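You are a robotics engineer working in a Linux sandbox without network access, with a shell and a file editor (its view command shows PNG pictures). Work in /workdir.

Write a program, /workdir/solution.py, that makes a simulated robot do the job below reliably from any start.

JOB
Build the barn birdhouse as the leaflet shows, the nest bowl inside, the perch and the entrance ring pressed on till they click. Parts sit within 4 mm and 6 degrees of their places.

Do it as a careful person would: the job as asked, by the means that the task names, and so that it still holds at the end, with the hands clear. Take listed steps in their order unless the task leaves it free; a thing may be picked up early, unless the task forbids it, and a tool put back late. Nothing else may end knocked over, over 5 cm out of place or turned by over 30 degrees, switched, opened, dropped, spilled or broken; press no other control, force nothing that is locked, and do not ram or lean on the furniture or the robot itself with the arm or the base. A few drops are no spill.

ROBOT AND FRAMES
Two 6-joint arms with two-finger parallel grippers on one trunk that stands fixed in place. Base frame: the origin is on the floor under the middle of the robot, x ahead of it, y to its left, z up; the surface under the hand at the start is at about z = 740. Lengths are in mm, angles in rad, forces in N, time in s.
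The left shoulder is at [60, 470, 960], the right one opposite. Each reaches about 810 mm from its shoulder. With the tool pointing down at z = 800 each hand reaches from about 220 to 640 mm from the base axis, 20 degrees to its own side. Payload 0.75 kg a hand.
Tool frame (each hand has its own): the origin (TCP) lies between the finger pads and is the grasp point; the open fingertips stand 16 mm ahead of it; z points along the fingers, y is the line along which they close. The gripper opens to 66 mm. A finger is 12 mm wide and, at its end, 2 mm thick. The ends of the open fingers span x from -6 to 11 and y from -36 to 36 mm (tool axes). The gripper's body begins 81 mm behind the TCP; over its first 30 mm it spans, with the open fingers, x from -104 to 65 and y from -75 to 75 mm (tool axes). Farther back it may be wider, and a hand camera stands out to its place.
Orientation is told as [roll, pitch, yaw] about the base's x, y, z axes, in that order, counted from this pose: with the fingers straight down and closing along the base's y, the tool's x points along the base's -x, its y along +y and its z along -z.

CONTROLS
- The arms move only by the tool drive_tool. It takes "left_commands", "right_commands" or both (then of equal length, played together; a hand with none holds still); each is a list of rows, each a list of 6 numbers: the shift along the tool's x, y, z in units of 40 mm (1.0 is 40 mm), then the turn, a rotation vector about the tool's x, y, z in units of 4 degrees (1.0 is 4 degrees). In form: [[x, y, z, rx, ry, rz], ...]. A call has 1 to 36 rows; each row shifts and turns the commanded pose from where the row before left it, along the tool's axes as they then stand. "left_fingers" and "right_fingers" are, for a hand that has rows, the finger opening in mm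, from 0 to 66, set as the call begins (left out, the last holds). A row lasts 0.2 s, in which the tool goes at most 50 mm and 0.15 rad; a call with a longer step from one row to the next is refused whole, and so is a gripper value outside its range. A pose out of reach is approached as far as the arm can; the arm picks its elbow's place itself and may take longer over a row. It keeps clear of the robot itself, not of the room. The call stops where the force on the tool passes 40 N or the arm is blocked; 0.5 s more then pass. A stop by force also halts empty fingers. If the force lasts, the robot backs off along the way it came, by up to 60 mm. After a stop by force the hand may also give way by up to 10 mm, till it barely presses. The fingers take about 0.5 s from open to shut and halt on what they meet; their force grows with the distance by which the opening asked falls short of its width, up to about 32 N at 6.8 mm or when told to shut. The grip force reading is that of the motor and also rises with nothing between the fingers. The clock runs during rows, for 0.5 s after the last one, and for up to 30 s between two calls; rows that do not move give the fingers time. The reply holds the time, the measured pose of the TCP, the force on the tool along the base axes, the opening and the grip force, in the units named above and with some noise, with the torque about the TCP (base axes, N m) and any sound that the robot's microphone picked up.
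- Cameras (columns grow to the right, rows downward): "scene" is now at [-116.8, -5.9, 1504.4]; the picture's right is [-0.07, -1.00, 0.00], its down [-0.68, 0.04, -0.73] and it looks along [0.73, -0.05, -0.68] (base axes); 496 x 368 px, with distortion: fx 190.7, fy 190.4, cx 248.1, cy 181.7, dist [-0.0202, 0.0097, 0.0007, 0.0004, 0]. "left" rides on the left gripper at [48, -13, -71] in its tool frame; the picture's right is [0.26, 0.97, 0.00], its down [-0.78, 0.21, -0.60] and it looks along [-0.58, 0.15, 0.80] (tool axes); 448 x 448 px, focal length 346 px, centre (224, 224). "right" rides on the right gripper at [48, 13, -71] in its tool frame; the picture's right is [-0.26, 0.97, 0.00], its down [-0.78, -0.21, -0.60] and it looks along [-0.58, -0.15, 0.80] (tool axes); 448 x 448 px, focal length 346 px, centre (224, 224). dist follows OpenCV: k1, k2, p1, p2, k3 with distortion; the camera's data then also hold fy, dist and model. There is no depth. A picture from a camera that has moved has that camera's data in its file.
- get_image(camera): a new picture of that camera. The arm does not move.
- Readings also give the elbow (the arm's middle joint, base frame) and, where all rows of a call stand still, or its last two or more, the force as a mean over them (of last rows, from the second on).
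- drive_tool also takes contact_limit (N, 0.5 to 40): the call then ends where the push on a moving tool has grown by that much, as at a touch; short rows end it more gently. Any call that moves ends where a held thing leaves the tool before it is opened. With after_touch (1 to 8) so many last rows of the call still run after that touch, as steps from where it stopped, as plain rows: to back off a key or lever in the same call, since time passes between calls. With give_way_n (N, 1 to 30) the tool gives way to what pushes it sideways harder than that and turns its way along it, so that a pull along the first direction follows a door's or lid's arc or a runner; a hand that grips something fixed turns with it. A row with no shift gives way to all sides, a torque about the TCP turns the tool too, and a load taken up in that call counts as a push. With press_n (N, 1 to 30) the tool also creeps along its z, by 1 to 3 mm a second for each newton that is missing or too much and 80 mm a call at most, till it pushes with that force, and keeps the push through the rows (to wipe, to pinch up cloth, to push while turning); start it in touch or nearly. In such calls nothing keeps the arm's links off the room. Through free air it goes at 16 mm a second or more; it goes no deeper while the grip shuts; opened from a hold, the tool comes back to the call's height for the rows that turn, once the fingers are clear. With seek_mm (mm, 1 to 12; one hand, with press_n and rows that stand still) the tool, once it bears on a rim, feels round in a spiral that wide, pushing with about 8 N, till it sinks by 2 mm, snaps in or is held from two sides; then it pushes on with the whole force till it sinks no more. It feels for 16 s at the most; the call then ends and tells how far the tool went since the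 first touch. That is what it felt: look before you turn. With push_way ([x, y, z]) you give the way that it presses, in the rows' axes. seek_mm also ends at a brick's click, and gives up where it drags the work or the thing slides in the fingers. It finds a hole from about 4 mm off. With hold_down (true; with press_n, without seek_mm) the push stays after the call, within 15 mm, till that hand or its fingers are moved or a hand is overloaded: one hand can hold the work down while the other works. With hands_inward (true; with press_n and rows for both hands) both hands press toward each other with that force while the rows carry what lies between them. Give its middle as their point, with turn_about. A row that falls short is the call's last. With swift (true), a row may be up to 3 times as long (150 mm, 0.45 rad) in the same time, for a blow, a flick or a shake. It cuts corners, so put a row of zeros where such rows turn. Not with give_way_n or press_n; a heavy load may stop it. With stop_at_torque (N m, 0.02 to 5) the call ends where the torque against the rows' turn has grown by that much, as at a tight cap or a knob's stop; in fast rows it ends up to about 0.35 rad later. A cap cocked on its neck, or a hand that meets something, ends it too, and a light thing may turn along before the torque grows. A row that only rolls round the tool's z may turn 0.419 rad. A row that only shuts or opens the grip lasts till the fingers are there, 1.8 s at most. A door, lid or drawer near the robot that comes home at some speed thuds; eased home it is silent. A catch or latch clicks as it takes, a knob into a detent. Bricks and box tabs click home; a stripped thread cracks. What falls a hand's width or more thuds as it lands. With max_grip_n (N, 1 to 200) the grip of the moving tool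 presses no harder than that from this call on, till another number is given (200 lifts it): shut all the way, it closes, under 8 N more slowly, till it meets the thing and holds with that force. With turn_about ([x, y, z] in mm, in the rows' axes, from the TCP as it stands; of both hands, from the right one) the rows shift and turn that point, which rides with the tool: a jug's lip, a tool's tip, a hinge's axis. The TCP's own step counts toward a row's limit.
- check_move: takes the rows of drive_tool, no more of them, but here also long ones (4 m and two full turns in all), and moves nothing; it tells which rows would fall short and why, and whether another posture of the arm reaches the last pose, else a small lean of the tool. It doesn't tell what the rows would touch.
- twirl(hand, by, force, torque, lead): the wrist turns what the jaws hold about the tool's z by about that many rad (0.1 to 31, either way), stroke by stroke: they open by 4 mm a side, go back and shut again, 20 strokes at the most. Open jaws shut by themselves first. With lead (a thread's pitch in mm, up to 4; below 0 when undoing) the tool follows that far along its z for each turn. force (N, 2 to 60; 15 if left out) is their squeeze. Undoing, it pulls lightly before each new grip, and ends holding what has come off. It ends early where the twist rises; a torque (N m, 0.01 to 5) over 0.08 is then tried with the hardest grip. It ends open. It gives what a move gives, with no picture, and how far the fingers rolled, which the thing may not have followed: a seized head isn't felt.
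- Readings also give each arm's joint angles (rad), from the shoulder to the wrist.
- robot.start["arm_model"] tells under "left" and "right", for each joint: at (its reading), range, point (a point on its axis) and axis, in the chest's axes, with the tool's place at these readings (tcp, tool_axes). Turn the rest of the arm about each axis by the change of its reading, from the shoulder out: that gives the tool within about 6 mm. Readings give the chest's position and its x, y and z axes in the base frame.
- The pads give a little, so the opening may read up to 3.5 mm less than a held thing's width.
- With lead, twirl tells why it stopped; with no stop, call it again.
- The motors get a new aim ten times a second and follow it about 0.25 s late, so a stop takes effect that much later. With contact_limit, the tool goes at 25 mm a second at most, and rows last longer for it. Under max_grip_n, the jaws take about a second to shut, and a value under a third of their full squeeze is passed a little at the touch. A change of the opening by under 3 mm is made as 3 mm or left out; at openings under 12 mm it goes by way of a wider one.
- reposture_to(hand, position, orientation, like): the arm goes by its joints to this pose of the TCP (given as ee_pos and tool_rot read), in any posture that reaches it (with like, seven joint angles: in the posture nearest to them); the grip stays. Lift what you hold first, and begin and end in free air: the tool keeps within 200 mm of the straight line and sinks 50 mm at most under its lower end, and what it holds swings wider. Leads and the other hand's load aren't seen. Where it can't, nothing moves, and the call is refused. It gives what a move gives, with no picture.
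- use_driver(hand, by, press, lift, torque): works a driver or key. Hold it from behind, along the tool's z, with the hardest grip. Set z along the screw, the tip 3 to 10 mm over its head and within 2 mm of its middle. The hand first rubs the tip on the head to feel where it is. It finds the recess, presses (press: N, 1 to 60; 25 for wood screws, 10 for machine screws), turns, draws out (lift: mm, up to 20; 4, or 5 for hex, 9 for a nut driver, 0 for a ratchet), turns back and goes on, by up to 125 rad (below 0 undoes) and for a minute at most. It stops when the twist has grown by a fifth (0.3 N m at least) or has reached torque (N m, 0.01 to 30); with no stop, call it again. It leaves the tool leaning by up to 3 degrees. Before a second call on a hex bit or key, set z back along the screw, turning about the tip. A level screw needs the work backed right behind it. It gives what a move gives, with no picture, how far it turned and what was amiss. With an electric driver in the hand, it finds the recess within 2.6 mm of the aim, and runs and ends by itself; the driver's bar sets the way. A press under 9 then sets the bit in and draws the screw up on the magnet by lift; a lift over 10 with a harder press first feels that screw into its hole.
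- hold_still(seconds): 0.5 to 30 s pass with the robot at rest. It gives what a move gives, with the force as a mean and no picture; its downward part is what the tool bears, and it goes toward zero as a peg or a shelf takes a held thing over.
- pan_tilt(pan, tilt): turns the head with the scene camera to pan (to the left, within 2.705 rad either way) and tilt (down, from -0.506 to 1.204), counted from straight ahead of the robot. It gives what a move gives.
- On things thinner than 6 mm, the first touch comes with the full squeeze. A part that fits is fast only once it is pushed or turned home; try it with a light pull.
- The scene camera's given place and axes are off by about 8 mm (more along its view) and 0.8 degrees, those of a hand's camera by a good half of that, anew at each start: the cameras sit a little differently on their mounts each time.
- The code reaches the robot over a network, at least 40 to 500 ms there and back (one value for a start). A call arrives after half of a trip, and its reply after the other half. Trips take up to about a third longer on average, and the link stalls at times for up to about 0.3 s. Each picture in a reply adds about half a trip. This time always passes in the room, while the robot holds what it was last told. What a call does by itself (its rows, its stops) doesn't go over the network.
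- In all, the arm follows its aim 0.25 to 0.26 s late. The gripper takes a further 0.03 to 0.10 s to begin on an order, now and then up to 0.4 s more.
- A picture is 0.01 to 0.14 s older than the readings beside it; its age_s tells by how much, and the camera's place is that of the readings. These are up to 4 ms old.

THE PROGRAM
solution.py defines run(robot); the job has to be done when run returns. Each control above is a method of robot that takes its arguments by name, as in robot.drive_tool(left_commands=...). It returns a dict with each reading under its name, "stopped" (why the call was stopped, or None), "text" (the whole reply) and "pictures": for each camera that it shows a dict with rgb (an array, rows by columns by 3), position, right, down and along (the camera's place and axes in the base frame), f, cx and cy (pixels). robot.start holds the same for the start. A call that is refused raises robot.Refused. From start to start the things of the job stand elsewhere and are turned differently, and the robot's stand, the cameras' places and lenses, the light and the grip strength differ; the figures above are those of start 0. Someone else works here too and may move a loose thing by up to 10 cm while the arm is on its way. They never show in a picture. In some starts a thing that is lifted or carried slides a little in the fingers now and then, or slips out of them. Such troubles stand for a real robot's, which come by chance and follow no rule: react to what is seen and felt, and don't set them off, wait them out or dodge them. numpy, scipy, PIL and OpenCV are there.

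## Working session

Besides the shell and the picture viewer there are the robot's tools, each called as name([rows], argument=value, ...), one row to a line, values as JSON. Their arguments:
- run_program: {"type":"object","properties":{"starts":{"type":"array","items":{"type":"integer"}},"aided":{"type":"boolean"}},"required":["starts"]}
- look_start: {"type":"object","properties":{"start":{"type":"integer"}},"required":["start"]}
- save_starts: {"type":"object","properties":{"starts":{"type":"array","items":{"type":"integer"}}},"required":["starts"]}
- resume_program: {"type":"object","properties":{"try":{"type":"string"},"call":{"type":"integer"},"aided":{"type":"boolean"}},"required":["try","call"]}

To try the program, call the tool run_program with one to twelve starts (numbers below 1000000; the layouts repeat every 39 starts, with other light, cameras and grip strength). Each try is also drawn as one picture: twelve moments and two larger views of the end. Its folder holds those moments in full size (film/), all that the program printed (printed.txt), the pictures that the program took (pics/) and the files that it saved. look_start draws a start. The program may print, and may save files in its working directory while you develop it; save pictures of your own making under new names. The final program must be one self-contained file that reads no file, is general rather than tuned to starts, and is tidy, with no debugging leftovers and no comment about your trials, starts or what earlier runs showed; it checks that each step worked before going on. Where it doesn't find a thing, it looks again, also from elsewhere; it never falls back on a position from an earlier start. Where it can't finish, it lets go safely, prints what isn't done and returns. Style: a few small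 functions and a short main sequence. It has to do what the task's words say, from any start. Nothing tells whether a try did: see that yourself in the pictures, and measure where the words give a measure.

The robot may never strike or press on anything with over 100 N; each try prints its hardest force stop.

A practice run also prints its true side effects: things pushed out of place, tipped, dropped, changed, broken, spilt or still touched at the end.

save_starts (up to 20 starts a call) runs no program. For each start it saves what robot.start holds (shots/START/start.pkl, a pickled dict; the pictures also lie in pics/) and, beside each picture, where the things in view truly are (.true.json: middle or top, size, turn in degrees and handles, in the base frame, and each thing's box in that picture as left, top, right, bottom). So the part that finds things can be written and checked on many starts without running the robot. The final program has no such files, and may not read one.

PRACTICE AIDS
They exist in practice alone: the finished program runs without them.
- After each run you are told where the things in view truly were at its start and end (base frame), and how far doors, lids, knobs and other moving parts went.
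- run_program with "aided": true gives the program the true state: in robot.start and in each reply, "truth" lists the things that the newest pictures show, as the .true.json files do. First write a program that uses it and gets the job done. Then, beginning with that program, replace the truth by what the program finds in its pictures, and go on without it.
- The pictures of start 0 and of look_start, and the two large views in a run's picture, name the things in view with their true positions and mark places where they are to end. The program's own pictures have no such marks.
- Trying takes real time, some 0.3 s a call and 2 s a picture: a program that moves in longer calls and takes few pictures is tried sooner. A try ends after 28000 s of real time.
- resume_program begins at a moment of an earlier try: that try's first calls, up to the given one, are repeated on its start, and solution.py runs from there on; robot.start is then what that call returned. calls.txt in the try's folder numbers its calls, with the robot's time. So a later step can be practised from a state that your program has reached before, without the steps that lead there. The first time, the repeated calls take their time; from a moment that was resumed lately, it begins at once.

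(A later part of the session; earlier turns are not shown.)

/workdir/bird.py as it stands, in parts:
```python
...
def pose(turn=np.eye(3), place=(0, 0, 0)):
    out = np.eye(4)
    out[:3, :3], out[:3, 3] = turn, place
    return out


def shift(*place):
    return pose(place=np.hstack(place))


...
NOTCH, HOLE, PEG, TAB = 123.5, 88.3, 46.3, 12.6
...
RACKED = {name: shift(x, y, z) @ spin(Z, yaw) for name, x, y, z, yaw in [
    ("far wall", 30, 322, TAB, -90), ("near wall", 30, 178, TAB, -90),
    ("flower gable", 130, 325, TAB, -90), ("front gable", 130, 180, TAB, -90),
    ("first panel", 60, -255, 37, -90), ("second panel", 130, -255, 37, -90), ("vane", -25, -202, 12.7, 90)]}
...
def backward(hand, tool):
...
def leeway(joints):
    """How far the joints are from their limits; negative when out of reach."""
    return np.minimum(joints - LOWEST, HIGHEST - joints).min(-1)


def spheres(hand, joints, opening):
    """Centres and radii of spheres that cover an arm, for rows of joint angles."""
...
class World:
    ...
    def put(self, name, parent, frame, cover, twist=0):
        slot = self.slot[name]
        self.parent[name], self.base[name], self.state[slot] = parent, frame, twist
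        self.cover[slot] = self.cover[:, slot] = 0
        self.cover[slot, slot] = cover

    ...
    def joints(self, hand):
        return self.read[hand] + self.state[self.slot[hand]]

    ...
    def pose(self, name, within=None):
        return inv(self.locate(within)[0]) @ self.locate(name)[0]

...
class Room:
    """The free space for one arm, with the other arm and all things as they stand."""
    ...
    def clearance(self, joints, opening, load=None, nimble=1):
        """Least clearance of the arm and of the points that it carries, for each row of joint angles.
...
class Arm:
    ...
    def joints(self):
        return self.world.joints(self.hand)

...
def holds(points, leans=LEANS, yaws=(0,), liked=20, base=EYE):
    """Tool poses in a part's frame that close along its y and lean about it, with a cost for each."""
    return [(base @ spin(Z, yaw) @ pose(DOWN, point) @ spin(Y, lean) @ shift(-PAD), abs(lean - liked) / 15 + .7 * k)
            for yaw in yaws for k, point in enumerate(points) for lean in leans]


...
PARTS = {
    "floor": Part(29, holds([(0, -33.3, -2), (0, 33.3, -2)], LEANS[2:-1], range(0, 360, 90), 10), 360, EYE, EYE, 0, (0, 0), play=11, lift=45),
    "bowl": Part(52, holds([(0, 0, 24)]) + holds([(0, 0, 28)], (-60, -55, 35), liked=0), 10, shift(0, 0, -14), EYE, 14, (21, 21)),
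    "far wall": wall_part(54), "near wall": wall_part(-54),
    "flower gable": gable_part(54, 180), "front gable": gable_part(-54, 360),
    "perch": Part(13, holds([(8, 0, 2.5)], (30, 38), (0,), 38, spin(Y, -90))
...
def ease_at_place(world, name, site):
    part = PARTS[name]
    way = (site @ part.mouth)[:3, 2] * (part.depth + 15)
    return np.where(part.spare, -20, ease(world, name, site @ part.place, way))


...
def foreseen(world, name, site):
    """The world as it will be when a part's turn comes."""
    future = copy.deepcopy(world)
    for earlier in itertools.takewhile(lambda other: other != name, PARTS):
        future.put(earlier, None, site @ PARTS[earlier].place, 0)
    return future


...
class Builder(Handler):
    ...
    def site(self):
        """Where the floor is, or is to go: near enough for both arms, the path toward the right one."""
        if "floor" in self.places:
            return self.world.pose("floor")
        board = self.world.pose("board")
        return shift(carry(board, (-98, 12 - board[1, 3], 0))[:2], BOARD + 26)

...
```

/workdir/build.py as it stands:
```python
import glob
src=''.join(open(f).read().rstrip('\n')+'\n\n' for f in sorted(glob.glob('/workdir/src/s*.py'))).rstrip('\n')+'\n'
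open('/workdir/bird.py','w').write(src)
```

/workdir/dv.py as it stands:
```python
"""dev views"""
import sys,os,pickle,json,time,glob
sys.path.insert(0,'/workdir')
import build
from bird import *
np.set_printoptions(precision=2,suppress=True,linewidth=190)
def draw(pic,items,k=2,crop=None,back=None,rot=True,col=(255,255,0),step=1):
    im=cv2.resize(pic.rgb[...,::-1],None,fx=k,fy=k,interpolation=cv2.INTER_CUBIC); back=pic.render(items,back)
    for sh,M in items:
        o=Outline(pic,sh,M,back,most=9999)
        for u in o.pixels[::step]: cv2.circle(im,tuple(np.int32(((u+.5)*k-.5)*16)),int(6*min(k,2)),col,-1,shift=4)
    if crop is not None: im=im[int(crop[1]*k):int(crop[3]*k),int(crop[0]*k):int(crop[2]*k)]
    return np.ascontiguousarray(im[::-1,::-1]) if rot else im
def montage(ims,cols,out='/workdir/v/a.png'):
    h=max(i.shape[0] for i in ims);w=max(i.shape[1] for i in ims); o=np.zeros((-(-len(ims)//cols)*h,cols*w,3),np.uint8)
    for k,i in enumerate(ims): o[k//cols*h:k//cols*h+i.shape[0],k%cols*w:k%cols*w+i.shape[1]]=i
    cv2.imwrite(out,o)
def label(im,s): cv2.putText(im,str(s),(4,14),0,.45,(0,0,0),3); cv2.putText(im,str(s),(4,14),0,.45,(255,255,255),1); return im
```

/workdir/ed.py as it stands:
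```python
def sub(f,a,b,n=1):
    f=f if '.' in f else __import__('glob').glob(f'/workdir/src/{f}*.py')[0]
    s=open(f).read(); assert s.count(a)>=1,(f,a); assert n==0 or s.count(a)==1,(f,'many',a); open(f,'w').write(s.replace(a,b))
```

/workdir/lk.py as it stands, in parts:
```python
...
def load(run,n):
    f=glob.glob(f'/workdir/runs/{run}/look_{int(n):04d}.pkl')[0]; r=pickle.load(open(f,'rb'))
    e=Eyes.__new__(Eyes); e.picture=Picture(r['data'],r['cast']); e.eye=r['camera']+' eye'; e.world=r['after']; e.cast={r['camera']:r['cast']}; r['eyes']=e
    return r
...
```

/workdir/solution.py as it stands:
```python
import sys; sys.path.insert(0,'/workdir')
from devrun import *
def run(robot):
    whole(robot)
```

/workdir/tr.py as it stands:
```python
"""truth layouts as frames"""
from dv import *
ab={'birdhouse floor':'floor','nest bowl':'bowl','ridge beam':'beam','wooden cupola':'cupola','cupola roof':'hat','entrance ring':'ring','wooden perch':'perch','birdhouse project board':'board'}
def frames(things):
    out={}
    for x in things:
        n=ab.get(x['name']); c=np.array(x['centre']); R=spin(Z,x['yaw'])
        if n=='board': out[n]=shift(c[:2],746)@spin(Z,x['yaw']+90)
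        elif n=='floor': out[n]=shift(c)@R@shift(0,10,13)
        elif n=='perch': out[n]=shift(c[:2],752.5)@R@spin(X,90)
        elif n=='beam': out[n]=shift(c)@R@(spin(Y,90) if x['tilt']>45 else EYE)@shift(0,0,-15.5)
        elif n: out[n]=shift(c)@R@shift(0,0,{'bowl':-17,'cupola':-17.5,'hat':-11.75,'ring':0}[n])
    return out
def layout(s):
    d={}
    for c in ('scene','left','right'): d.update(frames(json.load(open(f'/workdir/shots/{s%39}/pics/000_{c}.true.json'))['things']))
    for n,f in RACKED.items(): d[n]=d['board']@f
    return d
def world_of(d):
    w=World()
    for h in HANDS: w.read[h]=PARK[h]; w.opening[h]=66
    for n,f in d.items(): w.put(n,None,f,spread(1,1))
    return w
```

View /workdir/v/a.png

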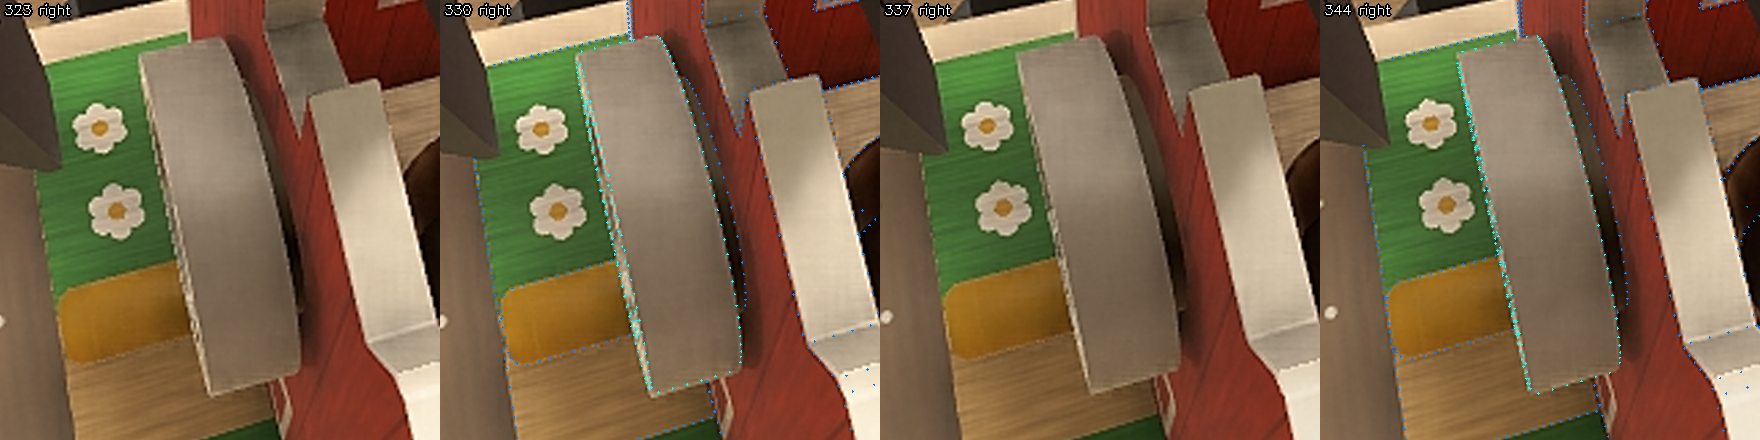

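```bash
cd /workdir; cat > t9.py <<'E'
from lk import *
for run,n in (('017_start2',None),('020_start0',354),('020_start33',310),('028_start3',378),('028_start1',315)):
    if n is None: continue
    fs=sorted(glob.glob(f'runs/{run}/look_*.pkl')); f=[x for x in fs if int(x[-8:-4])<n and pickle.load(open(x,'rb'))['camera']=='left'][-1] if 0 else [x for x in fs if int(x[-8:-4])<n][-1]
    w=pickle.load(open(f,'rb'))['after']; T=w.pose('right','floor'); print(run,f[-8:-4],'x',T[:3,0].round(2),'y',T[:3,1].round(2),'z',T[:3,2].round(2),T[:3,3].round(0),w.parent['ring'])
E
python t9.py; grep -n "clinch\|snap" runs/01[5-9]*/log.txt | cut -c1-150; sed -n '/def run/,$p' runs/017_start2/solution.py | head -40
```

```text
020_start0 0353 x [0.49 0.03 0.87] y [ 0.87 -0.02 -0.49] z [ 0.01  1.   -0.03] [ -2. -77.  85.] right
020_start33 0309 x [0.5  0.02 0.87] y [ 0.87 -0.01 -0.5 ] z [ 0.    1.   -0.02] [ -1. -77.  86.] right
028_start3 0373 x [0.   0.37 0.93] y [ 1. -0. -0.] z [ 0.    0.93 -0.37] [  0. -77.  89.] right
028_start1 0312 x [-0.7  -0.04 -0.71] y [-0.71  0.04  0.7 ] z [ 0.01  1.   -0.06] [  5. -76.  93.] right
runs/015_start2/log.txt:82:[342 610s]   !! drive_tool None snap time: 609.6 | left_ee_pos: [249.0, 417.6, 1063.5] | left_tool_rot: [-0.054, -0.178, -0
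runs/015_start2/log.txt:83:[342 610s] clinch right 43.0 snap 33.3
runs/015_start2/log.txt:84:[345 614s] == checkpoint clinched perch
runs/015_start2/log.txt:175:[386 687s] clinch left 7.3  32.9
runs/015_start2/log.txt:176:[389 690s] == checkpoint clinched ring
runs/016_start2/log.txt:89:[382 672s] clinch left [ 0.  0. -1.] 7.2  33.2
runs/016_start2/log.txt:102:[389 681s] == checkpoint clinched ring
runs/017_start2/log.txt:7:[380 669s]   !! drive_tool None snap time: 668.7 | left_ee_pos: [388.5, -34.8, 888.8] | left_tool_rot: [-0.021, 0.476, -3.1]
runs/017_start2/log.txt:8:[380 669s] clinch left [ 0.5  -0.   -0.87] 7.2 snap 33.2
runs/017_start2/log.txt:23:[387 677s] == checkpoint clinched ring
def run(robot):
    b=resume(robot,'016_start2',374); f=b.f
    try:
        b.clinch('ring',['left']); f.finish(); checkpoint(b,'clinched ring')
        for name in list(PARTS)[8:]:
            if name=='hat': b.orient(name)
            move=b.plan(name); b.pick(name,move); b.f=f=Fitting(b,name,move); f.approach(); checkpoint(b,'at '+name)
            f.insert(); f.finish(); checkpoint(b,'done '+name)
    except Exception: log(traceback.format_exc())
    checkpoint(b)
```

```bash
cd /workdir; python - <<'E'
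from ed import sub
sub('s5','''        keep = (radii > 0) | (np.arange(len(radii)) % 4 == 2)
        self.rival = centres[:, keep].reshape(-1, 3), np.tile(np.maximum(radii[keep], 9), len(rival))
''','''        self.rival = centres[0], np.maximum(radii, 5)
''')
sub('s5','''        rival = world.joints(other)[None] if rival is None else np.atleast_2d(rival)
        centres, radii = spheres(other, rival, world.opening[other])
''','''        centres, radii = spheres(other, np.array([world.joints(other) if rival is None else rival]), world.opening[other])
''')
E
python build.py; cat > t9.py <<'E'
from tr import *
part=PARTS['ring']
for sx in (344,402,452):
  d=layout(0); w=world_of({k:shift(sx-352,0,0)@v for k,v in d.items() if k in RACKED or k=='board'}); site=shift(sx,12,772)
  w=foreseen(w,'ring',site); w.put('ring',None,site@part.place,0); E_=ease_at_place(w,'ring',site)[1]
  w.opening['right']=47
  for k,a in enumerate(part.alike):
    for g,G in enumerate(part.grasps):
      T=part.place@a@G
      if E_[k,g]<4 or abs(T[2,1])>.55: continue
      w.read['right']=backward('right',site@T@shift(0,0,-3)); room=Room(w,'left',['ring']); out=[]
      for short in (21,):
       for lean in range(-50,51,5):
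        best=-99
        for yaw in (0,180):
          P=site@holds([(0,0,0)],[lean if yaw else -lean],(yaw,),0,shift(0,-61,HOLE))[0][0]@shift(0,0,-short)
          j=backward('left',[P@shift(0,0,-b) for b in (0,8,16,25,35,50)])
          v=min(leeway(j).min()*60,room.clearance(j,42).min())
          if v>best: best,by=v,yaw
        if best>3: out.append(f'{lean}{"ab"[by>0]}:{best:.0f}')
      print(sx,'x',T[:3,0].round(1),'z',T[:3,2].round(1),f'e{E_[k,g]:.0f}',' '.join(out))
E
python t9.py | cut -c1-170
```

```text
344 x [-0.5 -0.  -0.9] z [ 0.  1. -0.] e7 
344 x [-0.5 -0.2 -0.9] z [-0.1  1.  -0.2] e9 
344 x [-0.5 -0.3 -0.8] z [-0.2  0.9 -0.3] e9 
344 x [-0.4 -0.5 -0.7] z [-0.3  0.9 -0.4] e8 
344 x [-0.4 -0.6 -0.7] z [-0.3  0.8 -0.5] e8 
344 x [-0.4 -0.7 -0.6] z [-0.4  0.7 -0.6] e9 
344 x [-0.3 -0.  -1. ] z [ 0.  1. -0.] e9 
344 x [-0.3 -0.2 -1. ] z [-0.   1.  -0.2] e9 
344 x [-0.2 -0.3 -0.9] z [-0.1  0.9 -0.3] e9 
344 x [-0.2 -0.5 -0.8] z [-0.1  0.9 -0.5] e8 
344 x [-0.2 -0.6 -0.8] z [-0.2  0.8 -0.6] e8 
344 x [-0.2 -0.7 -0.7] z [-0.2  0.7 -0.7] e9 
344 x [-0.  -0.2 -1. ] z [-0.   1.  -0.2] e9 15b:4 20a:6 25a:4
344 x [-0.  -0.3 -0.9] z [-0.   0.9 -0.3] e8 
344 x [-0.  -0.5 -0.9] z [-0.   0.9 -0.5] e8 
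344 x [-0.  -0.6 -0.8] z [-0.   0.8 -0.6] e8 
344 x [-0.  -0.7 -0.7] z [-0.   0.7 -0.7] e8 
344 x [ 0.2 -0.5 -0.8] z [ 0.1  0.9 -0.5] e6 
344 x [ 0.2 -0.6 -0.8] z [ 0.2  0.8 -0.6] e7 
344 x [ 0.2 -0.7 -0.7] z [ 0.2  0.7 -0.7] e6 
344 x [0.3 0.8 0.5] z [-0.4  0.6 -0.7] e9 
344 x [0.4 0.7 0.6] z [-0.4  0.7 -0.6] e8 
344 x [0.4 0.6 0.7] z [-0.3  0.8 -0.5] e8 
344 x [0.5 0.3 0.8] z [-0.2  0.9 -0.3] e10 
344 x [0.1 0.8 0.6] z [-0.2  0.6 -0.8] e9 
344 x [0.2 0.7 0.7] z [-0.2  0.7 -0.7] e9 
344 x [0.2 0.6 0.8] z [-0.1  0.8 -0.6] e9 
344 x [0.2 0.3 0.9] z [-0.1  0.9 -0.3] e10 
344 x [0.  0.8 0.6] z [-0.   0.6 -0.8] e9 
344 x [0.  0.7 0.7] z [-0.   0.7 -0.7] e9 
344 x [0.  0.6 0.8] z [-0.   0.8 -0.6] e9 
344 x [0.  0.3 0.9] z [-0.   0.9 -0.3] e10 20a:3
344 x [-0.2  0.7  0.7] z [ 0.2  0.7 -0.7] e8 
344 x [-0.2  0.6  0.8] z [ 0.1  0.8 -0.6] e9 
344 x [-0.2  0.3  0.9] z [ 0.1  0.9 -0.3] e10 15b:3 20b:3 30a:3 35a:3
344 x [-0.4  0.6  0.7] z [ 0.3  0.8 -0.5] e8 
344 x [-0.5  0.3  0.8] z [ 0.2  0.9 -0.3] e9 15b:3 25a:3 30b:3 35b:3 45a:3 50a:3
402 x [-0.5 -0.  -0.9] z [ 0.  1. -0.] e8 
402 x [-0.5 -0.2 -0.9] z [-0.1  1.  -0.2] e10 
402 x [-0.5 -0.3 -0.8] z [-0.2  0.9 -0.3] e9 
402 x [-0.4 -0.5 -0.7] z [-0.3  0.9 -0.4] e9 
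402 x [-0.4 -0.6 -0.7] z [-0.3  0.8 -0.5] e9 
402 x [-0.4 -0.7 -0.6] z [-0.4  0.7 -0.6] e9 
402 x [-0.3 -0.  -1. ] z [ 0.  1. -0.] e9 
402 x [-0.3 -0.2 -1. ] z [-0.   1.  -0.2] e9 
402 x [-0.2 -0.3 -0.9] z [-0.1  0.9 -0.3] e9 
402 x [-0.2 -0.5 -0.8] z [-0.1  0.9 -0.5] e8 
402 x [-0.2 -0.6 -0.8] z [-0.2  0.8 -0.6] e8 
402 x [-0.2 -0.7 -0.7] z [-0.2  0.7 -0.7] e9 
402 x [-0. -0. -1.] z [ 0.  1. -0.] e9 25b:4 30a:4
402 x [-0.  -0.2 -1. ] z [-0.   1.  -0.2] e9 
402 x [-0.  -0.3 -0.9] z [-0.   0.9 -0.3] e8 
402 x [-0.  -0.5 -0.9] z [-0.   0.9 -0.5] e8 
402 x [-0.  -0.6 -0.8] z [-0.   0.8 -0.6] e8 
402 x [-0.  -0.7 -0.7] z [-0.   0.7 -0.7] e9 
402 x [ 0.2 -0.3 -0.9] z [ 0.1  0.9 -0.3] e7 
402 x [ 0.2 -0.5 -0.8] z [ 0.1  0.9 -0.5] e7 
402 x [ 0.2 -0.6 -0.8] z [ 0.2  0.8 -0.6] e7 
402 x [ 0.2 -0.7 -0.7] z [ 0.2  0.7 -0.7] e8 
402 x [0.3 0.8 0.5] z [-0.4  0.6 -0.7] e9 
402 x [0.4 0.7 0.6] z [-0.4  0.7 -0.6] e8 
402 x [0.4 0.6 0.7] z [-0.3  0.8 -0.5] e8 
402 x [0.5 0.3 0.8] z [-0.2  0.9 -0.3] e10 
402 x [0.1 0.8 0.6] z [-0.2  0.6 -0.8] e9 
402 x [0.2 0.7 0.7] z [-0.2  0.7 -0.7] e9 
402 x [0.2 0.6 0.8] z [-0.1  0.8 -0.6] e9 
402 x [0.2 0.3 0.9] z [-0.1  0.9 -0.3] e10 
402 x [0.  0.8 0.6] z [-0.   0.6 -0.8] e9 
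402 x [0.  0.7 0.7] z [-0.   0.7 -0.7] e9 
402 x [0.  0.6 0.8] z [-0.   0.8 -0.6] e9 
402 x [0.  0.3 0.9] z [-0.   0.9 -0.3] e10 
402 x [-0.1  0.8  0.6] z [ 0.2  0.6 -0.8] e9 
402 x [-0.2  0.7  0.7] z [ 0.2  0.7 -0.7] e9 
402 x [-0.2  0.6  0.8] z [ 0.1  0.8 -0.6] e9 
402 x [-0.2  0.3  0.9] z [ 0.1  0.9 -0.3] e10 30a:3 35a:3
402 x [-0.4  0.6  0.7] z [ 0.3  0.8 -0.5] e8 
402 x [-0.5  0.3  0.8] z [ 0.2  0.9 -0.3] e10 30b:3 35b:3 45a:3 50a:3
452 x [-0.5 -0.  -0.9] z [ 0.  1. -0.] e8 
452 x [-0.5 -0.2 -0.9] z [-0.1  1.  -0.2] e10 
452 x [-0.5 -0.3 -0.8] z [-0.2  0.9 -0.3] e9 
452 x [-0.4 -0.5 -0.7] z [-0.3  0.9 -0.4] e9 
452 x [-0.4 -0.6 -0.7] z [-0.3  0.8 -0.5] e8 
452 x [-0.4 -0.7 -0.6] z [-0.4  0.7 -0.6] e8 
452 x [-0.3 -0.  -1. ] z [ 0.  1. -0.] e9 
452 x [-0.3 -0.2 -1. ] z [-0.   1.  -0.2] e9 
452 x [-0.2 -0.3 -0.9] z [-0.1  0.9 -0.3] e9 
452 x [-0.2 -0.5 -0.8] z [-0.1  0.9 -0.5] e9 
452 x [-0.2 -0.6 -0.8] z [-0.2  0.8 -0.6] e9 
452 x [-0.2 -0.7 -0.7] z [-0.2  0.7 -0.7] e9 
452 x [-0. -0. -1.] z [ 0.  1. -0.] e9 
452 x [-0.  -0.2 -1. ] z [-0.   1.  -0.2] e9 
452 x [-0.  -0.3 -0.9] z [-0.   0.9 -0.3] e9 
452 x [-0.  -0.5 -0.9] z [-0.   0.9 -0.5] e8 
452 x [-0.  -0.6 -0.8] z [-0.   0.8 -0.6] e8 
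452 x [-0.  -0.7 -0.7] z [-0.   0.7 -0.7] e9 
452 x [ 0.3 -0.  -1. ] z [ 0.  1. -0.] e4 35b:3 40a:6 45a:4
452 x [ 0.3 -0.2 -1. ] z [ 0.   1.  -0.2] e8 35b:3 40a:4
452 x [ 0.2 -0.3 -0.9] z [ 0.1  0.9 -0.3] e8 
452 x [ 0.2 -0.5 -0.8] z [ 0.1  0.9 -0.5] e8 
452 x [ 0.2 -0.6 -0.8] z [ 0.2  0.8 -0.6] e8 
452 x [ 0.2 -0.7 -0.7] z [ 0.2  0.7 -0.7] e8 
452 x [ 0.4 -0.7 -0.6] z [ 0.4  0.7 -0.6] e4 
452 x [0.3 0.8 0.5] z [-0.4  0.6 -0.7] e7 
452 x [0.4 0.7 0.6] z [-0.4  0.7 -0.6] e7 
452 x [0.4 0.6 0.7] z [-0.3  0.8 -0.5] e8 
452 x [0.5 0.3 0.8] z [-0.2  0.9 -0.3] e10 
452 x [0.1 0.8 0.6] z [-0.2  0.6 -0.8] e9 
452 x [0.2 0.7 0.7] z [-0.2  0.7 -0.7] e9 
452 x [0.2 0.6 0.8] z [-0.1  0.8 -0.6] e9 
452 x [0.2 0.3 0.9] z [-0.1  0.9 -0.3] e10 
452 x [0.  0.8 0.6] z [-0.   0.6 -0.8] e9 
452 x [0.  0.7 0.7] z [-0.   0.7 -0.7] e9 
452 x [0.  0.6 0.8] z [-0.   0.8 -0.6] e9 
452 x [0.  0.3 0.9] z [-0.   0.9 -0.3] e10 
452 x [-0.1  0.8  0.6] z [ 0.2  0.6 -0.8] e9 
452 x [-0.2  0.7  0.7] z [ 0.2  0.7 -0.7] e9 
452 x [-0.2  0.6  0.8] z [ 0.1  0.8 -0.6] e9 
452 x [-0.2  0.3  0.9] z [ 0.1  0.9 -0.3] e10 
452 x [-0.4  0.7  0.6] z [ 0.4  0.7 -0.6] e6 
452 x [-0.4  0.6  0.7] z [ 0.3  0.8 -0.5] e9 
452 x [-0.5  0.3  0.8] z [ 0.2  0.9 -0.3] e10 35b:3 45a:3 50a:3
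```

```bash
cd /workdir; wc -l src/*.py; ls runs | tail -20
```

```text
   77 src/s1_geometry.py
  232 src/s2_shapes.py
  220 src/s3_vision.py
   72 src/s4_kinematics.py
  142 src/s5_world.py
  195 src/s6_arm.py
  165 src/s7_eyes.py
  231 src/s8_plan.py
  126 src/s9_scout.py
  462 src/sa_build.py
   15 src/sb_main.py
 1937 total
019_start0
019_start16
019_start2
019_start33
020_start0
020_start16
020_start2
020_start33
021_start0
022_start0
023_start0
024_start0
025_start0
025_start33
026_start0
026_start33
027_start0
027_start1
028_start1
028_start3
```

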